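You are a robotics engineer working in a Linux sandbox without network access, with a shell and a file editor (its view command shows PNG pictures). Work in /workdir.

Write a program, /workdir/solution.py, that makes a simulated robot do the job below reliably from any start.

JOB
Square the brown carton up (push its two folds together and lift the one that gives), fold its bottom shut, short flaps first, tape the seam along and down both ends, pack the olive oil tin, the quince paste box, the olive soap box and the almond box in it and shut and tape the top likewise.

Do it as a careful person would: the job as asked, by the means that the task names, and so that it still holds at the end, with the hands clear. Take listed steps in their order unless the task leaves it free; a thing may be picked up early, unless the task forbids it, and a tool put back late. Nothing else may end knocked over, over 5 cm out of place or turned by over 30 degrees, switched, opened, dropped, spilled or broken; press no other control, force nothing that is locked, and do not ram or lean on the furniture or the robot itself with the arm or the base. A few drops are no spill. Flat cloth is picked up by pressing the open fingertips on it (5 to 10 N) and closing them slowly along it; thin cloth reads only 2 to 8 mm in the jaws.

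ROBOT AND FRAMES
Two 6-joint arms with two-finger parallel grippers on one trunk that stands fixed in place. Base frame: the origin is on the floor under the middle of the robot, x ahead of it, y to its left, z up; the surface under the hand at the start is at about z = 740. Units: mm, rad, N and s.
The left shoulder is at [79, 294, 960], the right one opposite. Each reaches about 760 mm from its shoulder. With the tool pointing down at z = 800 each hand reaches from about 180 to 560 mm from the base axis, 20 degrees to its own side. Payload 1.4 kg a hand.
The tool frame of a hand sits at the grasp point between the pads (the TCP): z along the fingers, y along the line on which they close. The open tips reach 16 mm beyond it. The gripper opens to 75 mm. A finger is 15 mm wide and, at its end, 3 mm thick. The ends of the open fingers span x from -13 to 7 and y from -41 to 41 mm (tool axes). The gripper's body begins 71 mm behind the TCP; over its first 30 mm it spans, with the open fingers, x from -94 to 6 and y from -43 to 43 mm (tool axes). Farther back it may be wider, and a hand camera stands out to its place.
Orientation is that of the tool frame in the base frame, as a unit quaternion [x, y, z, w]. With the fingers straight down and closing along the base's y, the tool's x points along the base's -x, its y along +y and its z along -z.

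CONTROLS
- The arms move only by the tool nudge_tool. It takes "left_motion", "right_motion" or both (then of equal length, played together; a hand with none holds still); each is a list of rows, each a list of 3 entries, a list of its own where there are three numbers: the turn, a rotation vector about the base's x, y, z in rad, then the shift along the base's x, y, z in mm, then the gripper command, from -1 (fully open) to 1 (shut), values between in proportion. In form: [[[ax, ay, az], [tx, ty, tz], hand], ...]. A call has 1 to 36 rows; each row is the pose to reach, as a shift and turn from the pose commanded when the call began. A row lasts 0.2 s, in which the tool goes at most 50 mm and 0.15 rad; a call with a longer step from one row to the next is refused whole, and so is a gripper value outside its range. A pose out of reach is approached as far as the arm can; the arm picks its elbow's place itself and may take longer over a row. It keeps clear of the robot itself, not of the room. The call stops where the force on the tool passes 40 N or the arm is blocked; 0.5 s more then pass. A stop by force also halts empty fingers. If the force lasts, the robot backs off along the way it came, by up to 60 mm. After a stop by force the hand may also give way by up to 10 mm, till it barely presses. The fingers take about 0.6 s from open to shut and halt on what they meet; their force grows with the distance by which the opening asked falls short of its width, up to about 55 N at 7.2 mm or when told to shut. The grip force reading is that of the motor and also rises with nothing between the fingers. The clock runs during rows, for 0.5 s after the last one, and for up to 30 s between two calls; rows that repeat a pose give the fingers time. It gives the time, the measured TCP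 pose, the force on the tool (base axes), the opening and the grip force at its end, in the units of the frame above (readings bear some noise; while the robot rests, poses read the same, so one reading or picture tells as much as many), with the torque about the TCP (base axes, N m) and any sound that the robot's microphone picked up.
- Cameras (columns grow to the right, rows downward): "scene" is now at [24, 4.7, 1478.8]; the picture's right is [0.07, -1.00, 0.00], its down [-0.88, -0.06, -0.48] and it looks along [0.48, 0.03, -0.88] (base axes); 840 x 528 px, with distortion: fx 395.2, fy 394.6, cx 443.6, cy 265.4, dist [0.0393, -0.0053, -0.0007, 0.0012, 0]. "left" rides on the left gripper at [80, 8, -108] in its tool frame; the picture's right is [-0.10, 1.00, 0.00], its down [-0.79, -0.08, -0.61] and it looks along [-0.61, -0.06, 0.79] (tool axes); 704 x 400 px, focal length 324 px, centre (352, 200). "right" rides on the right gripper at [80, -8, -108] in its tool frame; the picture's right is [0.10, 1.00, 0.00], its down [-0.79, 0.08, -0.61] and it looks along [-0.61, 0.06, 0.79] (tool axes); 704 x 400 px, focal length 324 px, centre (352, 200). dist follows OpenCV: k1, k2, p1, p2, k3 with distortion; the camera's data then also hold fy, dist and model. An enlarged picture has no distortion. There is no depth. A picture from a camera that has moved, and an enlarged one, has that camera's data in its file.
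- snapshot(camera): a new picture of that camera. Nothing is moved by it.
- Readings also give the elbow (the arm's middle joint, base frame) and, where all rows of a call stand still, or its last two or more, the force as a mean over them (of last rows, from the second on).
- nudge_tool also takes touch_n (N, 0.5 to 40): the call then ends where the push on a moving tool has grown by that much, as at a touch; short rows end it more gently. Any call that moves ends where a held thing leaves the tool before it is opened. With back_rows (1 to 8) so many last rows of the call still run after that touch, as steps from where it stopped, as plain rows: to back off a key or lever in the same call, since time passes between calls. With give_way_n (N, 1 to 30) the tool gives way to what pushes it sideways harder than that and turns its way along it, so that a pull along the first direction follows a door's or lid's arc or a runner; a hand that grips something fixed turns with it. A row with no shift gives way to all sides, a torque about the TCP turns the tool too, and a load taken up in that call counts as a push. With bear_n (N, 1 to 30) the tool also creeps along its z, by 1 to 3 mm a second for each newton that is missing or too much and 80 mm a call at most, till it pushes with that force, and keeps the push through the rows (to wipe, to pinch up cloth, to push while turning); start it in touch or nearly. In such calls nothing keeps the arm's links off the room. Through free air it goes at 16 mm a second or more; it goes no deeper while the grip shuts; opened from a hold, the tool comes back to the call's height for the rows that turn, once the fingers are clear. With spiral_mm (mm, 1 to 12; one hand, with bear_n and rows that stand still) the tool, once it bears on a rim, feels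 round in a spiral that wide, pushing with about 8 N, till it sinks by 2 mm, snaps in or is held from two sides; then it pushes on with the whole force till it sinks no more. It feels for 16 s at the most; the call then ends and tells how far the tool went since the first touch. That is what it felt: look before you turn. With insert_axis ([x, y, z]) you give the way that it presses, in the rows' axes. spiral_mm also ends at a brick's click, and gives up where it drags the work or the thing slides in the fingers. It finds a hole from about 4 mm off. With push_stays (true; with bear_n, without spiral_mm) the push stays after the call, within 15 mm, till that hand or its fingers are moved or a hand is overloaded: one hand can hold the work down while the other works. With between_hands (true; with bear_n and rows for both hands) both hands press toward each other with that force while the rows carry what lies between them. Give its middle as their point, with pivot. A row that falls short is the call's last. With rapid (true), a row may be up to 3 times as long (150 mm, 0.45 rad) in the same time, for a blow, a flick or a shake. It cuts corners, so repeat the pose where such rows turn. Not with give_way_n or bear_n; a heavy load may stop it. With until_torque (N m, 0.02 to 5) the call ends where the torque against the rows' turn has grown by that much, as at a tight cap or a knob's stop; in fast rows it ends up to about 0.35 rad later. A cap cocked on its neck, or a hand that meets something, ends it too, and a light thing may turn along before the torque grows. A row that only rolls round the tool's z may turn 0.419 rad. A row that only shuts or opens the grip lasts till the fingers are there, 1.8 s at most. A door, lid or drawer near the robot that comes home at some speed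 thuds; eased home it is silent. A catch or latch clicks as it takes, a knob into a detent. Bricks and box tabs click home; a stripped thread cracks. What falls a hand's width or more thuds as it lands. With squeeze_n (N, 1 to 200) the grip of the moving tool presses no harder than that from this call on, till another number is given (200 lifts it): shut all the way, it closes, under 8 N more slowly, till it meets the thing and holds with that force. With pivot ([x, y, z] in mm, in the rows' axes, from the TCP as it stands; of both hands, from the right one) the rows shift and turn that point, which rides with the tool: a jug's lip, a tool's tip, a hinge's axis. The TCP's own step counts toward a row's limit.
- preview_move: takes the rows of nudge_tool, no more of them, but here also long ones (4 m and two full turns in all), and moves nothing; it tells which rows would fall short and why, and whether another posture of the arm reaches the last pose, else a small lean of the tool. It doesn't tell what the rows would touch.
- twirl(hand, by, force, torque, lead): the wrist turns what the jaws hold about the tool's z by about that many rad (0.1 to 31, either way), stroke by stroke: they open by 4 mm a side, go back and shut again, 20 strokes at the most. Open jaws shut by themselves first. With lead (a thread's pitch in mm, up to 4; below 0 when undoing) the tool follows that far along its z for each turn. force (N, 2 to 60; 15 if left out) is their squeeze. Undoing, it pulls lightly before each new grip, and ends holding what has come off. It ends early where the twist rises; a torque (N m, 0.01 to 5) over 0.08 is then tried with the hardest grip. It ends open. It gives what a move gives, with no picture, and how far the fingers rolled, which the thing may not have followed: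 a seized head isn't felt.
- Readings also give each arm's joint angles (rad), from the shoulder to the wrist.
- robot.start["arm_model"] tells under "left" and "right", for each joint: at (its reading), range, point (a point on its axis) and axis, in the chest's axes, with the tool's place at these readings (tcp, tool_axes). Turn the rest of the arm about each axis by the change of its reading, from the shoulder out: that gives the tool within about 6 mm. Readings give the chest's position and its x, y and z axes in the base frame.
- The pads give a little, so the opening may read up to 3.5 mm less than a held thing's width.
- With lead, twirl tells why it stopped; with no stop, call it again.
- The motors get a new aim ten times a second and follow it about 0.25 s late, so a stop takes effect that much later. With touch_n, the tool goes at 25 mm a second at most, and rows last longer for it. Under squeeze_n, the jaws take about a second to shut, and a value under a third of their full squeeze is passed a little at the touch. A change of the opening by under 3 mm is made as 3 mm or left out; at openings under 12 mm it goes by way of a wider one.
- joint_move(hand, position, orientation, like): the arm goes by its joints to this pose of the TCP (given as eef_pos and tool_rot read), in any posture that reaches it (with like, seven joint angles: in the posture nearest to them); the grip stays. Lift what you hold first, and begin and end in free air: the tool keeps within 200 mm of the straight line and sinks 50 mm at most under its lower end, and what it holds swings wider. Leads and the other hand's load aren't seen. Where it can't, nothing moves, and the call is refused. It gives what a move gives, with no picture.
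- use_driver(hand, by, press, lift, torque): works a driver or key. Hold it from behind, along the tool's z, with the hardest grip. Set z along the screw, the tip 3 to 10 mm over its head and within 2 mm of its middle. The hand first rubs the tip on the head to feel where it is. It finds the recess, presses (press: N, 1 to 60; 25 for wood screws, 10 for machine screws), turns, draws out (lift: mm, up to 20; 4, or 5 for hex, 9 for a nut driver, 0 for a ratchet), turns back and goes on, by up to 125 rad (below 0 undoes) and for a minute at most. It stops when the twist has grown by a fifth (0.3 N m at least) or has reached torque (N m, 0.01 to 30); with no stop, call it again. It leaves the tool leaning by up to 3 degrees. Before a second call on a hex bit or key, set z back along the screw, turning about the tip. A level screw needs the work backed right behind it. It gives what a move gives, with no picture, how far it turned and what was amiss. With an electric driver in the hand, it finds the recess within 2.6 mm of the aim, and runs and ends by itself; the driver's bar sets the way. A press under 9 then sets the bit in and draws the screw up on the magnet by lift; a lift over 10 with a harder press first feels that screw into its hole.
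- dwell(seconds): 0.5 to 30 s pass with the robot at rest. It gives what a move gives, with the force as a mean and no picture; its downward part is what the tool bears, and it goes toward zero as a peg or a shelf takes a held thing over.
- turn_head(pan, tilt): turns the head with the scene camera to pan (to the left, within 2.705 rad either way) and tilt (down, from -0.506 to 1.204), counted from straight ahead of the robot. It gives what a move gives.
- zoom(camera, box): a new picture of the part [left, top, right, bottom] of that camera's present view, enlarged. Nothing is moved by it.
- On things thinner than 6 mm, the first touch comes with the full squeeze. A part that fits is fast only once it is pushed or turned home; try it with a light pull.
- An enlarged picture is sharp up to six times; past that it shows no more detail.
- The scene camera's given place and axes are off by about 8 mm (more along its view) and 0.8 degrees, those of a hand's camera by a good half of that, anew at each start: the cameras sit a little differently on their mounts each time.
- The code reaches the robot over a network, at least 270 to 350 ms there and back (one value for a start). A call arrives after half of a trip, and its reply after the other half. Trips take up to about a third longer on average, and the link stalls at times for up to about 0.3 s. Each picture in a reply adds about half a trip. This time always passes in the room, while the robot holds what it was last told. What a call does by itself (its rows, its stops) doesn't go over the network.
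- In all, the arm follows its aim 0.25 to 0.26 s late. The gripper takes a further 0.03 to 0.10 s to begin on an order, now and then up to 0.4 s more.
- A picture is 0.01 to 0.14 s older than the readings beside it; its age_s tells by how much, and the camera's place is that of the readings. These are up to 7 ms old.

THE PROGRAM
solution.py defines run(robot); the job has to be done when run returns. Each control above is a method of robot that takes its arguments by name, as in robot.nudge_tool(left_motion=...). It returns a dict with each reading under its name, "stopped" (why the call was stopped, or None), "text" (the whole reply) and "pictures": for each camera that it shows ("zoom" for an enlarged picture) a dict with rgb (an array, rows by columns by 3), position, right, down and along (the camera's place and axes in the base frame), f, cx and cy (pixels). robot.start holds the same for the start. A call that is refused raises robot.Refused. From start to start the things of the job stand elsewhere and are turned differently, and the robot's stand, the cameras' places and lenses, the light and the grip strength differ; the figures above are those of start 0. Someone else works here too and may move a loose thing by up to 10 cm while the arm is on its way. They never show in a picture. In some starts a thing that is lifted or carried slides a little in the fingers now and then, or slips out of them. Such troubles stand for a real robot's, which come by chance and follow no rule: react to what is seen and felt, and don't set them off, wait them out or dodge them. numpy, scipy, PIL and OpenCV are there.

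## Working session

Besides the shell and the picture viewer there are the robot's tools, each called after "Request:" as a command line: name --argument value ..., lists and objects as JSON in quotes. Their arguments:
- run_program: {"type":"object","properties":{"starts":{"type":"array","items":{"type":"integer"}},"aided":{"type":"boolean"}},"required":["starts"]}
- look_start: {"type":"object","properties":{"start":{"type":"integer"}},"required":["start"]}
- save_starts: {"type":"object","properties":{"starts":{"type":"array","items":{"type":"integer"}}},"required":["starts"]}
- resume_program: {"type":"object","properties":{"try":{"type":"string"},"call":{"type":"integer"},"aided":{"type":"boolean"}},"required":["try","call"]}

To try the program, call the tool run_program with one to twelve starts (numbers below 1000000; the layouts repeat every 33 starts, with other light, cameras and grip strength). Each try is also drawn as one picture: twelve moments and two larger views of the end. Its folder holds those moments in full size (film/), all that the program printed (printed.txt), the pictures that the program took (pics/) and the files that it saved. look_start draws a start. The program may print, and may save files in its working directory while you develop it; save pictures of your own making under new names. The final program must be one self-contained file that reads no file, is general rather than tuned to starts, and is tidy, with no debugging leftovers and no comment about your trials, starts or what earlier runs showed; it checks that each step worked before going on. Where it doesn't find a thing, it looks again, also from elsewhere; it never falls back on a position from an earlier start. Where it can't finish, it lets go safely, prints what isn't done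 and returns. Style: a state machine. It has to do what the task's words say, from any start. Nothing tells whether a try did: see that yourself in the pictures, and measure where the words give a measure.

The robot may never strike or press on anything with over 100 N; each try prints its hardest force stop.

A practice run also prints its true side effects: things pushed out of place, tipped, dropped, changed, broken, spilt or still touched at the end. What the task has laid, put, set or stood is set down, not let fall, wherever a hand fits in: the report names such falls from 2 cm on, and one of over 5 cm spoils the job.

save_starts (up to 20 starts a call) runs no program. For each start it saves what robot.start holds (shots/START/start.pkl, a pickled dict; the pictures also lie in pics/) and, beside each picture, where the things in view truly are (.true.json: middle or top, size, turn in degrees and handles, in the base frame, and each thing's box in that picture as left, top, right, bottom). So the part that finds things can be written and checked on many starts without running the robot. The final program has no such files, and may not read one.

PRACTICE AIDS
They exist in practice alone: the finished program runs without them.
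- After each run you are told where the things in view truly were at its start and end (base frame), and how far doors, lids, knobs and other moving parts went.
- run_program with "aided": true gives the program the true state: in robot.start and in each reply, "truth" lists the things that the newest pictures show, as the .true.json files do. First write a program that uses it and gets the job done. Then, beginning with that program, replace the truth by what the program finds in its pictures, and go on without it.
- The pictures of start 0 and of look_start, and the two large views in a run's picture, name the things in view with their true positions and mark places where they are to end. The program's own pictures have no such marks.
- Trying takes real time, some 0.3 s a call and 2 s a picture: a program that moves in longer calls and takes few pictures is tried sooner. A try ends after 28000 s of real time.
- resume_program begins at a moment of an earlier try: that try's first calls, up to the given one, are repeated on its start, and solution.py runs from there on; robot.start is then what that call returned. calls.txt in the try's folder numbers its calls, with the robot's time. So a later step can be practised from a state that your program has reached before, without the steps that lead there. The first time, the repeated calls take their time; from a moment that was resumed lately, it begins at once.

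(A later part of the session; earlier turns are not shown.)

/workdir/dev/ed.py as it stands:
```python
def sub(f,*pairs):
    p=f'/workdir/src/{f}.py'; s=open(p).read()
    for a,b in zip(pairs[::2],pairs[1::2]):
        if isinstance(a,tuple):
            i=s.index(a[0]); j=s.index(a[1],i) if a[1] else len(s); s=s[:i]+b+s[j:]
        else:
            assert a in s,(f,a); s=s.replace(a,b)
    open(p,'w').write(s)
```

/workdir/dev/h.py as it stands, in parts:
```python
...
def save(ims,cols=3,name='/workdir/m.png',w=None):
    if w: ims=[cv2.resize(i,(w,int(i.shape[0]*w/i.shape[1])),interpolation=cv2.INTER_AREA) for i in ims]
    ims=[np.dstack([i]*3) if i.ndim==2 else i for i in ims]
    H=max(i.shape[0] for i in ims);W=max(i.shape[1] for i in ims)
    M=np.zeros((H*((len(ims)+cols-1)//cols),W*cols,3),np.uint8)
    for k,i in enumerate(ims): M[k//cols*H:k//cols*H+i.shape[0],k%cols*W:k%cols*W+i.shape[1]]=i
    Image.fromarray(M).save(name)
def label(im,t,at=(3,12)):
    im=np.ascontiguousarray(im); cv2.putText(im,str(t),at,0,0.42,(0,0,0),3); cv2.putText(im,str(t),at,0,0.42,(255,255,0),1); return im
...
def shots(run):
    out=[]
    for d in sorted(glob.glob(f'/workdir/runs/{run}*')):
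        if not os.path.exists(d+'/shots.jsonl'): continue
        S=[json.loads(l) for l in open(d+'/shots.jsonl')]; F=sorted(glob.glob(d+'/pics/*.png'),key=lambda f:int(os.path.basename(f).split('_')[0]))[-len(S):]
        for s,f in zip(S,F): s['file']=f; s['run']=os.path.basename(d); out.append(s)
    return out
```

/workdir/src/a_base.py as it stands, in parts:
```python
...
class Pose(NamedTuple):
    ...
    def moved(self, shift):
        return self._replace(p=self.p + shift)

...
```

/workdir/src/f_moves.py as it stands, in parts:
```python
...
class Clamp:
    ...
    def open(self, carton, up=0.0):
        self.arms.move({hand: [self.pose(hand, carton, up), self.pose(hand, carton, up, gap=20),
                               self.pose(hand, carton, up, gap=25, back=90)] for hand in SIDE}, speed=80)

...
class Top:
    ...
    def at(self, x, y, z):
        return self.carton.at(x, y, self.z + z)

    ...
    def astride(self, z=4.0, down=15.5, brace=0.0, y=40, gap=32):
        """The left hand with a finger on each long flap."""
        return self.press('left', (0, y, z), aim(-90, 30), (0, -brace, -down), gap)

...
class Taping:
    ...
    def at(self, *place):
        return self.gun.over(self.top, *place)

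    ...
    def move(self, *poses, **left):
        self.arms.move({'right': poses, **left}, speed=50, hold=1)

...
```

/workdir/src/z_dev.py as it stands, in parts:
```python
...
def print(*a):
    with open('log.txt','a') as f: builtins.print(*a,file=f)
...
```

View /workdir/m.png

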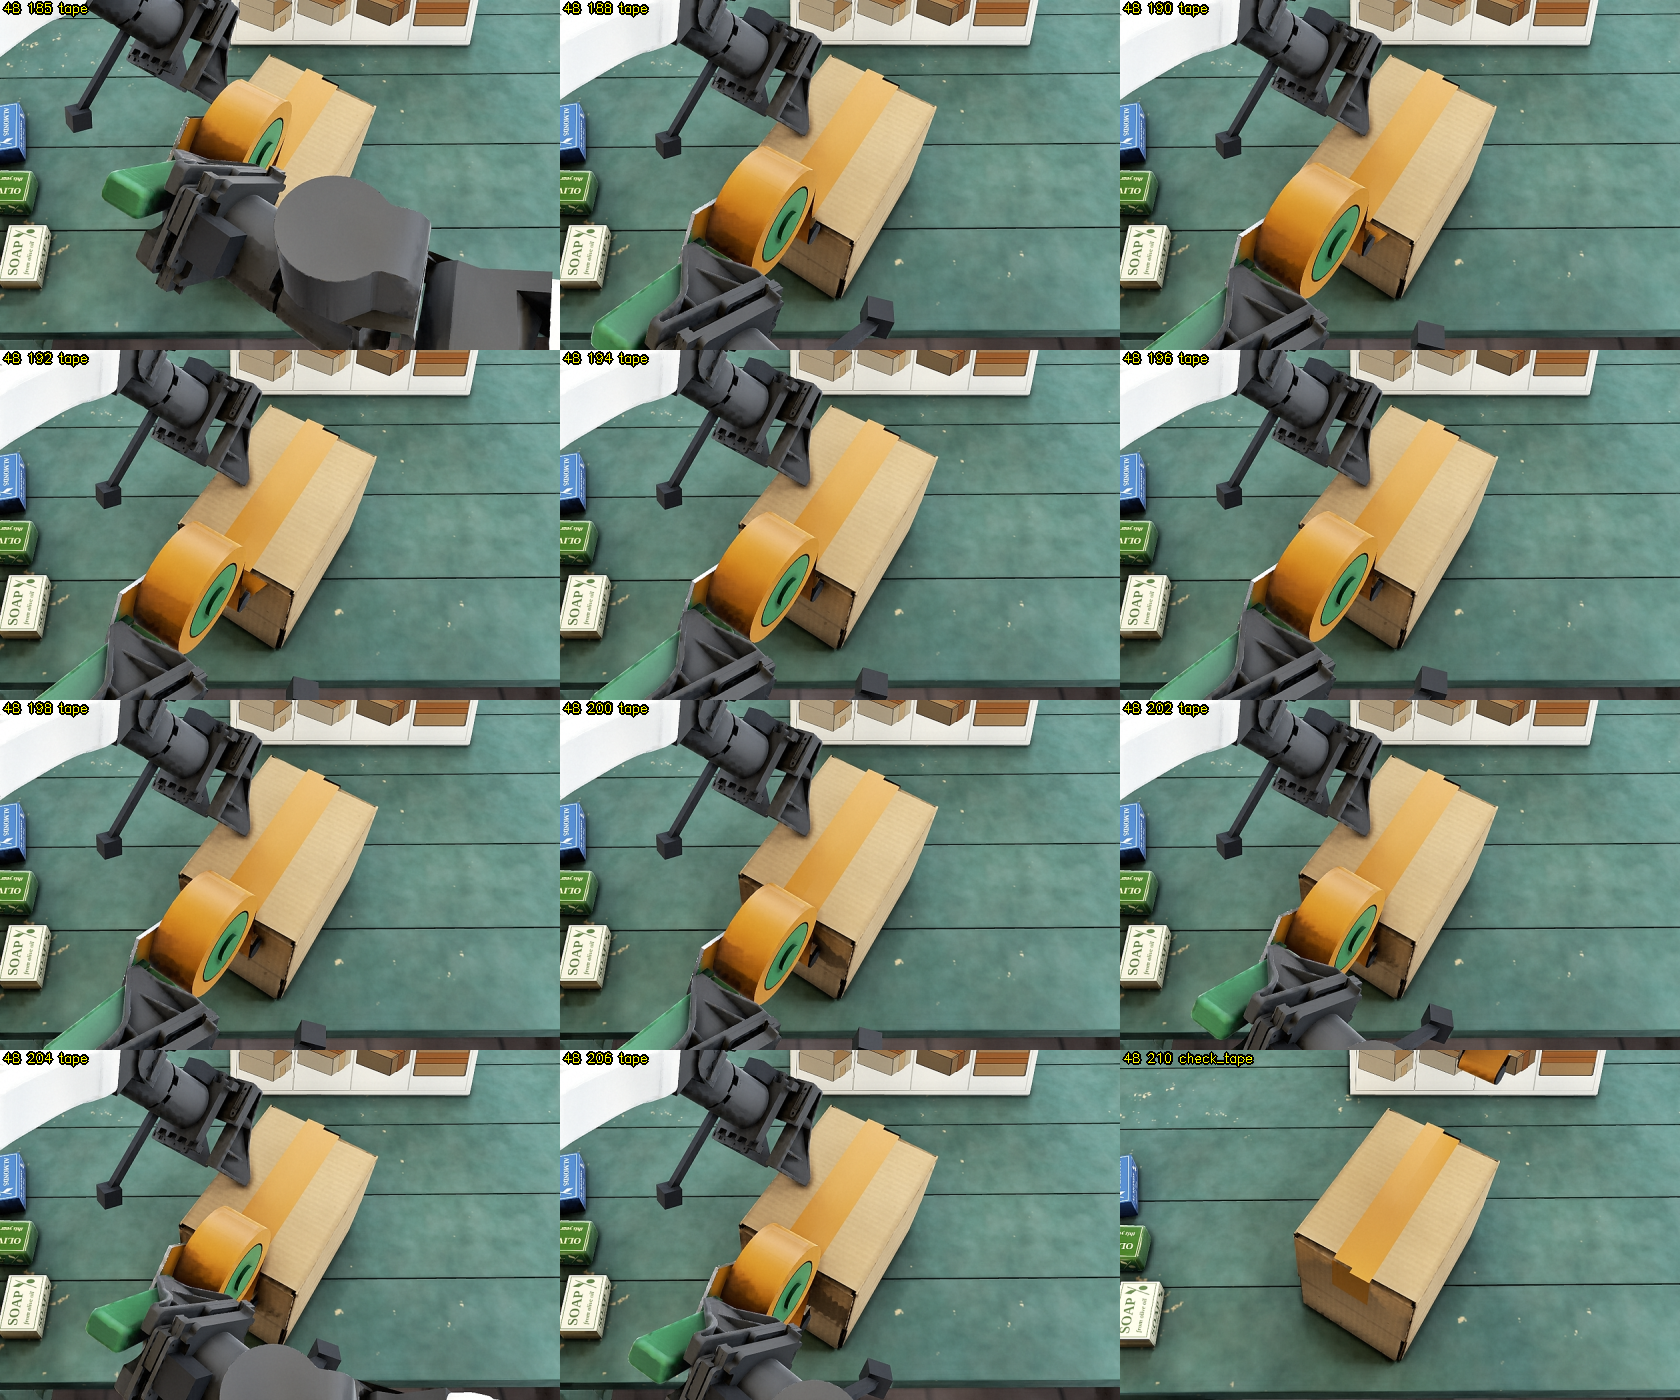

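```bash
cd /workdir/dev; cat > e1.py <<'E'
from ed import sub
sub('f_moves',"for push in self.push + np.arange(3):","for push in self.push + np.arange(4):")
E
python3 e1.py; cat > g1.py <<'E'
from h import *
import pickle
ims=[]
for r in ('130_start49','130_start55','124_start47'):
    S=shots(r); last=None
    for s in S:
        g=s['truth'].get('green tape gun')
        if g and g['centre'][2]<800:
            k=(tuple(np.round(np.array(g['centre'])/15)),round(g['tilt']/10))
            if k!=last: print(r,s['n'],s['tag'],g['centre'],g['yaw'],g['tilt'],g.get('handles'),g.get('size'))
            last=k; L=s
    im=np.array(Image.open(L['file']).convert('RGB')); b=L['truth']['green tape gun']['box']; c=np.array([b[0]+b[2],b[1]+b[3]])//2; w=int(max(b[2]-b[0],b[3]-b[1])*0.9)
    x0,y0=max(0,int(c[0])-w),max(0,int(c[1])-w); ims.append(label(cv2.resize(im[y0:y0+2*w,x0:x0+2*w],(500,500),interpolation=cv2.INTER_CUBIC),r))
save(ims,3)
E
python3 g1.py; cd ..; ./lg 130_start49 8; ./lg 130_start55 8; ./lg 124_start47 6
```

```text
130_start49 3 survey [582.0, -624.0, 769.0] -6.0 0 [[488.0, -632.0, 769.0]] [307.0, 125.0, 58.0]
130_start49 166 lay_gun [622.0, -690.0, 786.0] 34.0 90 [[546.0, -740.0, 758.0]] [307.0, 125.0, 58.0]
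== 130_start49
[159] tape | >> 160 heard: thud stopped in row 4 (right hand): the held thing left the tool; the commanded pose is now the measured one |!! tape: stopped in row 4 (right hand): the held thing left the
[165] tape
[165] lay_gun | low grade tape gun 0.02 [771.1 -685.5 198 ] | low grade tape gun 0.0 [687.4 486.9 39 ] | low grade tape gun 0.0 [595.4 522.5 24 ] | low grade tape gun 0.0 [713.5 524.9 13.5] |!! lay_gun: the tape gun is not to be seen
[174] lay_gun | low grade tape gun 0.01 [771.1 -685.5 198 ] | low grade tape gun 0.0 [689.6 476.4 45 ] | low grade tape gun 0.0 [692.7 463.1 51 ] | low grade tape gun 0.0 [738.8 436.4 61.5] |!! lay_gun: the tape gun is not to be seen
[185] lay_gun | low grade tape gun 0.04 [771.7 -686.7 198 ] | low grade tape gun 0.0 [679.5 488.6 38 ] | low grade tape gun 0.02 [745.9 -884.5 124.5] | low grade tape gun 0.0 [741.7 436.7 54 ] |!! lay_gun: the tape gun is not to be seen
[196] lay_gun | low grade tape gun 0.02 [770.9 -687.1 197.5] | low grade tape gun 0.0 [683.7 487.5 38.5] | low grade tape gun 0.02 [720.8 -885.4 114.5] | low grade tape gun 0.0 [741 435.3 52.5] |!! lay_gun: the tape gun is not to be seen
[207] lay_gun | low grade tape gun 0.01 [770.5 -685.5 198 ] | low grade tape gun 0.0 [691.8 492.9 36 ] | low grade tape gun 0.05 [719.1 -883.4 114 ] | low grade tape gun 0.0 [743.5 437.9 54 ] |!! lay_gun: the tape gun is not to be seen
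[218] lay_gun | low grade tape gun 0.01 [770.5 -686.1 198 ] | low grade tape gun 0.0 [694.2 488.6 38 ] | low grade tape gun 0.02 [721 -884.1 114 ] | low grade tape gun 0.0 [747.3 440.7 54 ] |!! lay_gun: the tape gun is not to be seen |!! ValueError: troubles
== 130_start55
[366] tape | >> 367 heard: thud stopped in row 36 (right hand): the held thing left the tool; the commanded pose is now the measured one |!! tape: stopped in row 36 (right hand): the held thing left th
[372] tape
[372] lay_gun | low grade tape gun 0.08 [773.5 -83.2 274.5] | low grade tape gun 0.0 [600.8 -162.2 16.5] | low grade tape gun 0.15 [768.1 -79.6 276 ] | low grade tape gun 0.19 [775.1 -82.7 274 ] |!! lay_gun: the tape gun is not to be seen
[381] lay_gun | low grade tape gun 0.08 [773.5 -82.6 274.5] | low grade tape gun 0.0 [601 -161.7 16 ] | low grade tape gun 0.16 [773.2 -80.2 274 ] | low grade tape gun 0.2 [775.1 -82.7 274 ] |!! lay_gun: the tape gun is not to be seen
[392] lay_gun | low grade tape gun 0.06 [771.6 -82.3 275.5] | low grade tape gun 0.13 [768.7 -80.8 276 ] | low grade tape gun 0.15 [774.5 -81.4 274 ] | low grade tape gun 0.0 [600.4 -168.6 20 ] |!! lay_gun: the tape gun is not to be seen
[403] lay_gun | low grade tape gun 0.09 [773.2 -82.7 275 ] | low grade tape gun 0.14 [768.7 -82.1 276 ] | low grade tape gun 0.15 [771.3 -83 275 ] | low grade tape gun 0.2 [768.4 -80.4 275.5] |!! lay_gun: the tape gun is not to be seen
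[414] lay_gun | low grade tape gun 0.08 [773.5 -82.6 274.5] | low grade tape gun 0.14 [772.2 -81.6 274.5] | low grade tape gun 0.15 [771.9 -80.5 275 ] | low grade tape gun 0.2 [774.5 -83.9 274 ] |!! lay_gun: the tape gun is not to be seen
[425] lay_gun | low grade tape gun 0.08 [773.2 -82.7 275 ] | low grade tape gun 0.15 [768.1 -80.6 276 ] | low grade tape gun 0.15 [775.1 -83.9 274 ] | low grade tape gun 0.0 [599.6 -165.9 19 ] |!! lay_gun: the tape gun is not to be seen |!! ValueError: troubles
== 124_start47
[129] tape | [424 -77 55] g0.89 fbf=49 | roller off [-24.4 -0.3 -49.5] slope 87 tilt 84 |!! tape: the tape did not take on the right end
[158] lay_gun
[164] check_tape | [384 -23 35] g0.87 [53.9] 
[166] tape | [384 -23 35] g0.86 
[176] tape | [424 -78 56] g0.89 fbf=53 |!! tape: the tape gun is not between the fingers
[193] tape | [420 -79 56] g0.89 fbf=53 | roller off [-20.1 0.1 -23.7] slope 87 tilt 84 |!! tape: the tape did not take on the right end |!! ValueError: troublesTraceback (most recent call last):
  File "/workdir/dev/g1.py", line 12, in <module>
    im=np.array(Image.open(L['file']).convert('RGB')); b=L['truth']['green tape gun']['box']; c=np.array([b[0]+b[2],b[1]+b[3]])//2; w=int(max(b[2]-b[0],b[3]-b[1])*0.9)
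                                                         ~~~~~~~~~~~~~~~~~~~~~~~~~~~~^^^^^^^
KeyError: 'box'
```

View /workdir/m.png

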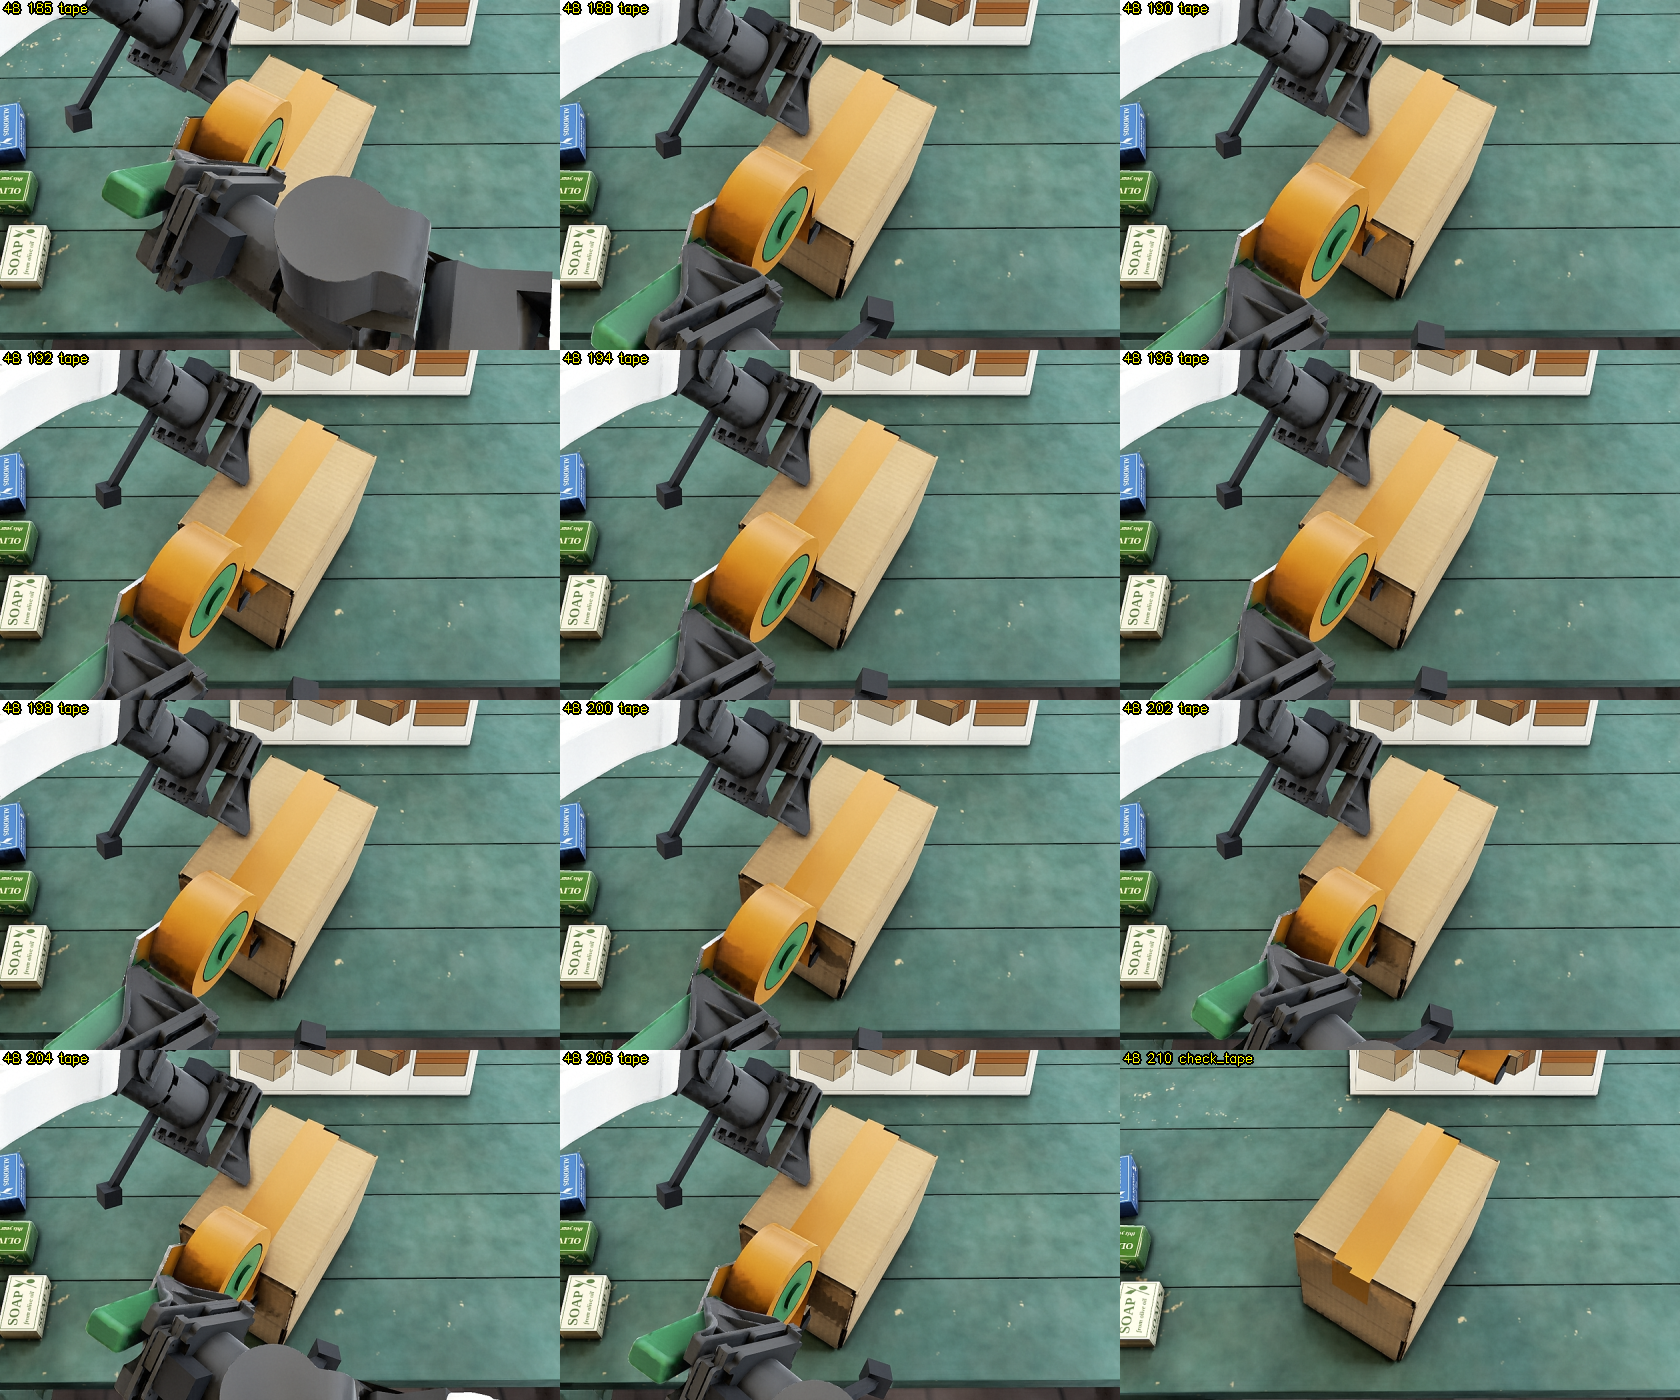

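```bash
cd /workdir; rm m.png; ./sh 130_start49 2 600 166-166 130_start55:373-373 375-375 130_start49:159-159 && python3 - <<'E'
import json
for r in ('130_start55','124_start47'):
  last=None
  for l in open(f'/workdir/runs/{r}/shots.jsonl'):
    s=json.loads(l); g=s['truth'].get('green tape gun')
    if g and g['centre'][2]<800:
        k=[round(x/15) for x in g['centre']]
        if k!=last: print(r,s['n'],s['tag'],g['centre'],g['yaw'],g['tilt'],g.get('handles'))
        last=k
E
ls -la m.png
```

```text
130_start55 3 survey [539.0, -453.0, 769.0] -4.0 0 [[445.0, -463.0, 769.0]]
130_start55 195 lay_gun [530.0, -448.0, 769.0] 17.0 0 [[446.0, -491.0, 769.0]]
124_start47 3 survey [424.0, -486.0, 769.0] 10.0 0 [[335.0, -519.0, 769.0]]
124_start47 166 check_tape [468.0, -470.0, 769.0] 23.0 0 [[389.0, -522.0, 769.0]]
124_start47 195 tape [475.0, -469.0, 769.0] 31.0 0 [[404.0, -531.0, 769.0]]
-rw-r--r-- 1 agent agent 514527 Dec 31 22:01 m.png
```

View /workdir/m.png

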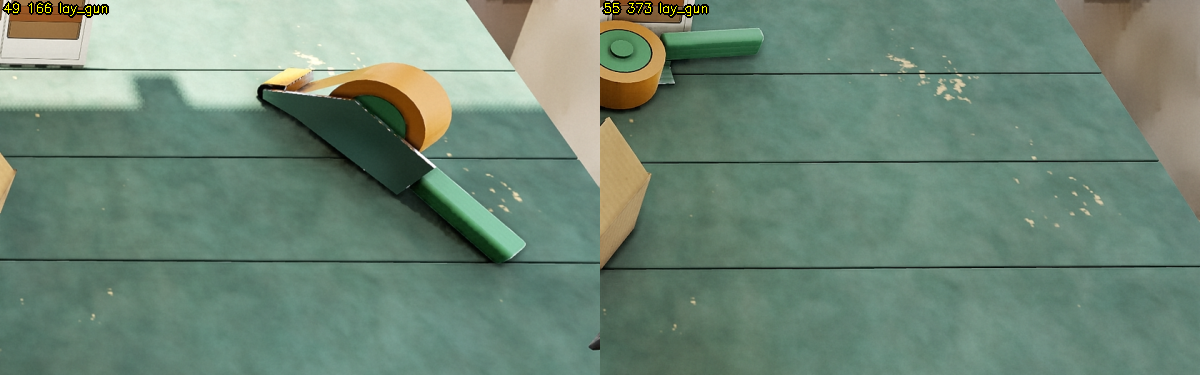

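```bash
cd /workdir/dev; cat > e1.py <<'E'
from ed import sub
sub('f_moves',"self.move(at(wall, -56, 88, 3.5).moved(lead), at(wall, -56, 88, push).moved(lead))","self.move(at(wall, -56, 88, 3.5).moved(lead), at(wall, -56, 88, push).moved(lead), left=self.top.astride(brace=push - 3.5))")
E
python3 e1.py; cd ..; TR=6 FIX=0 ./dv
```

```text
(no output)
```

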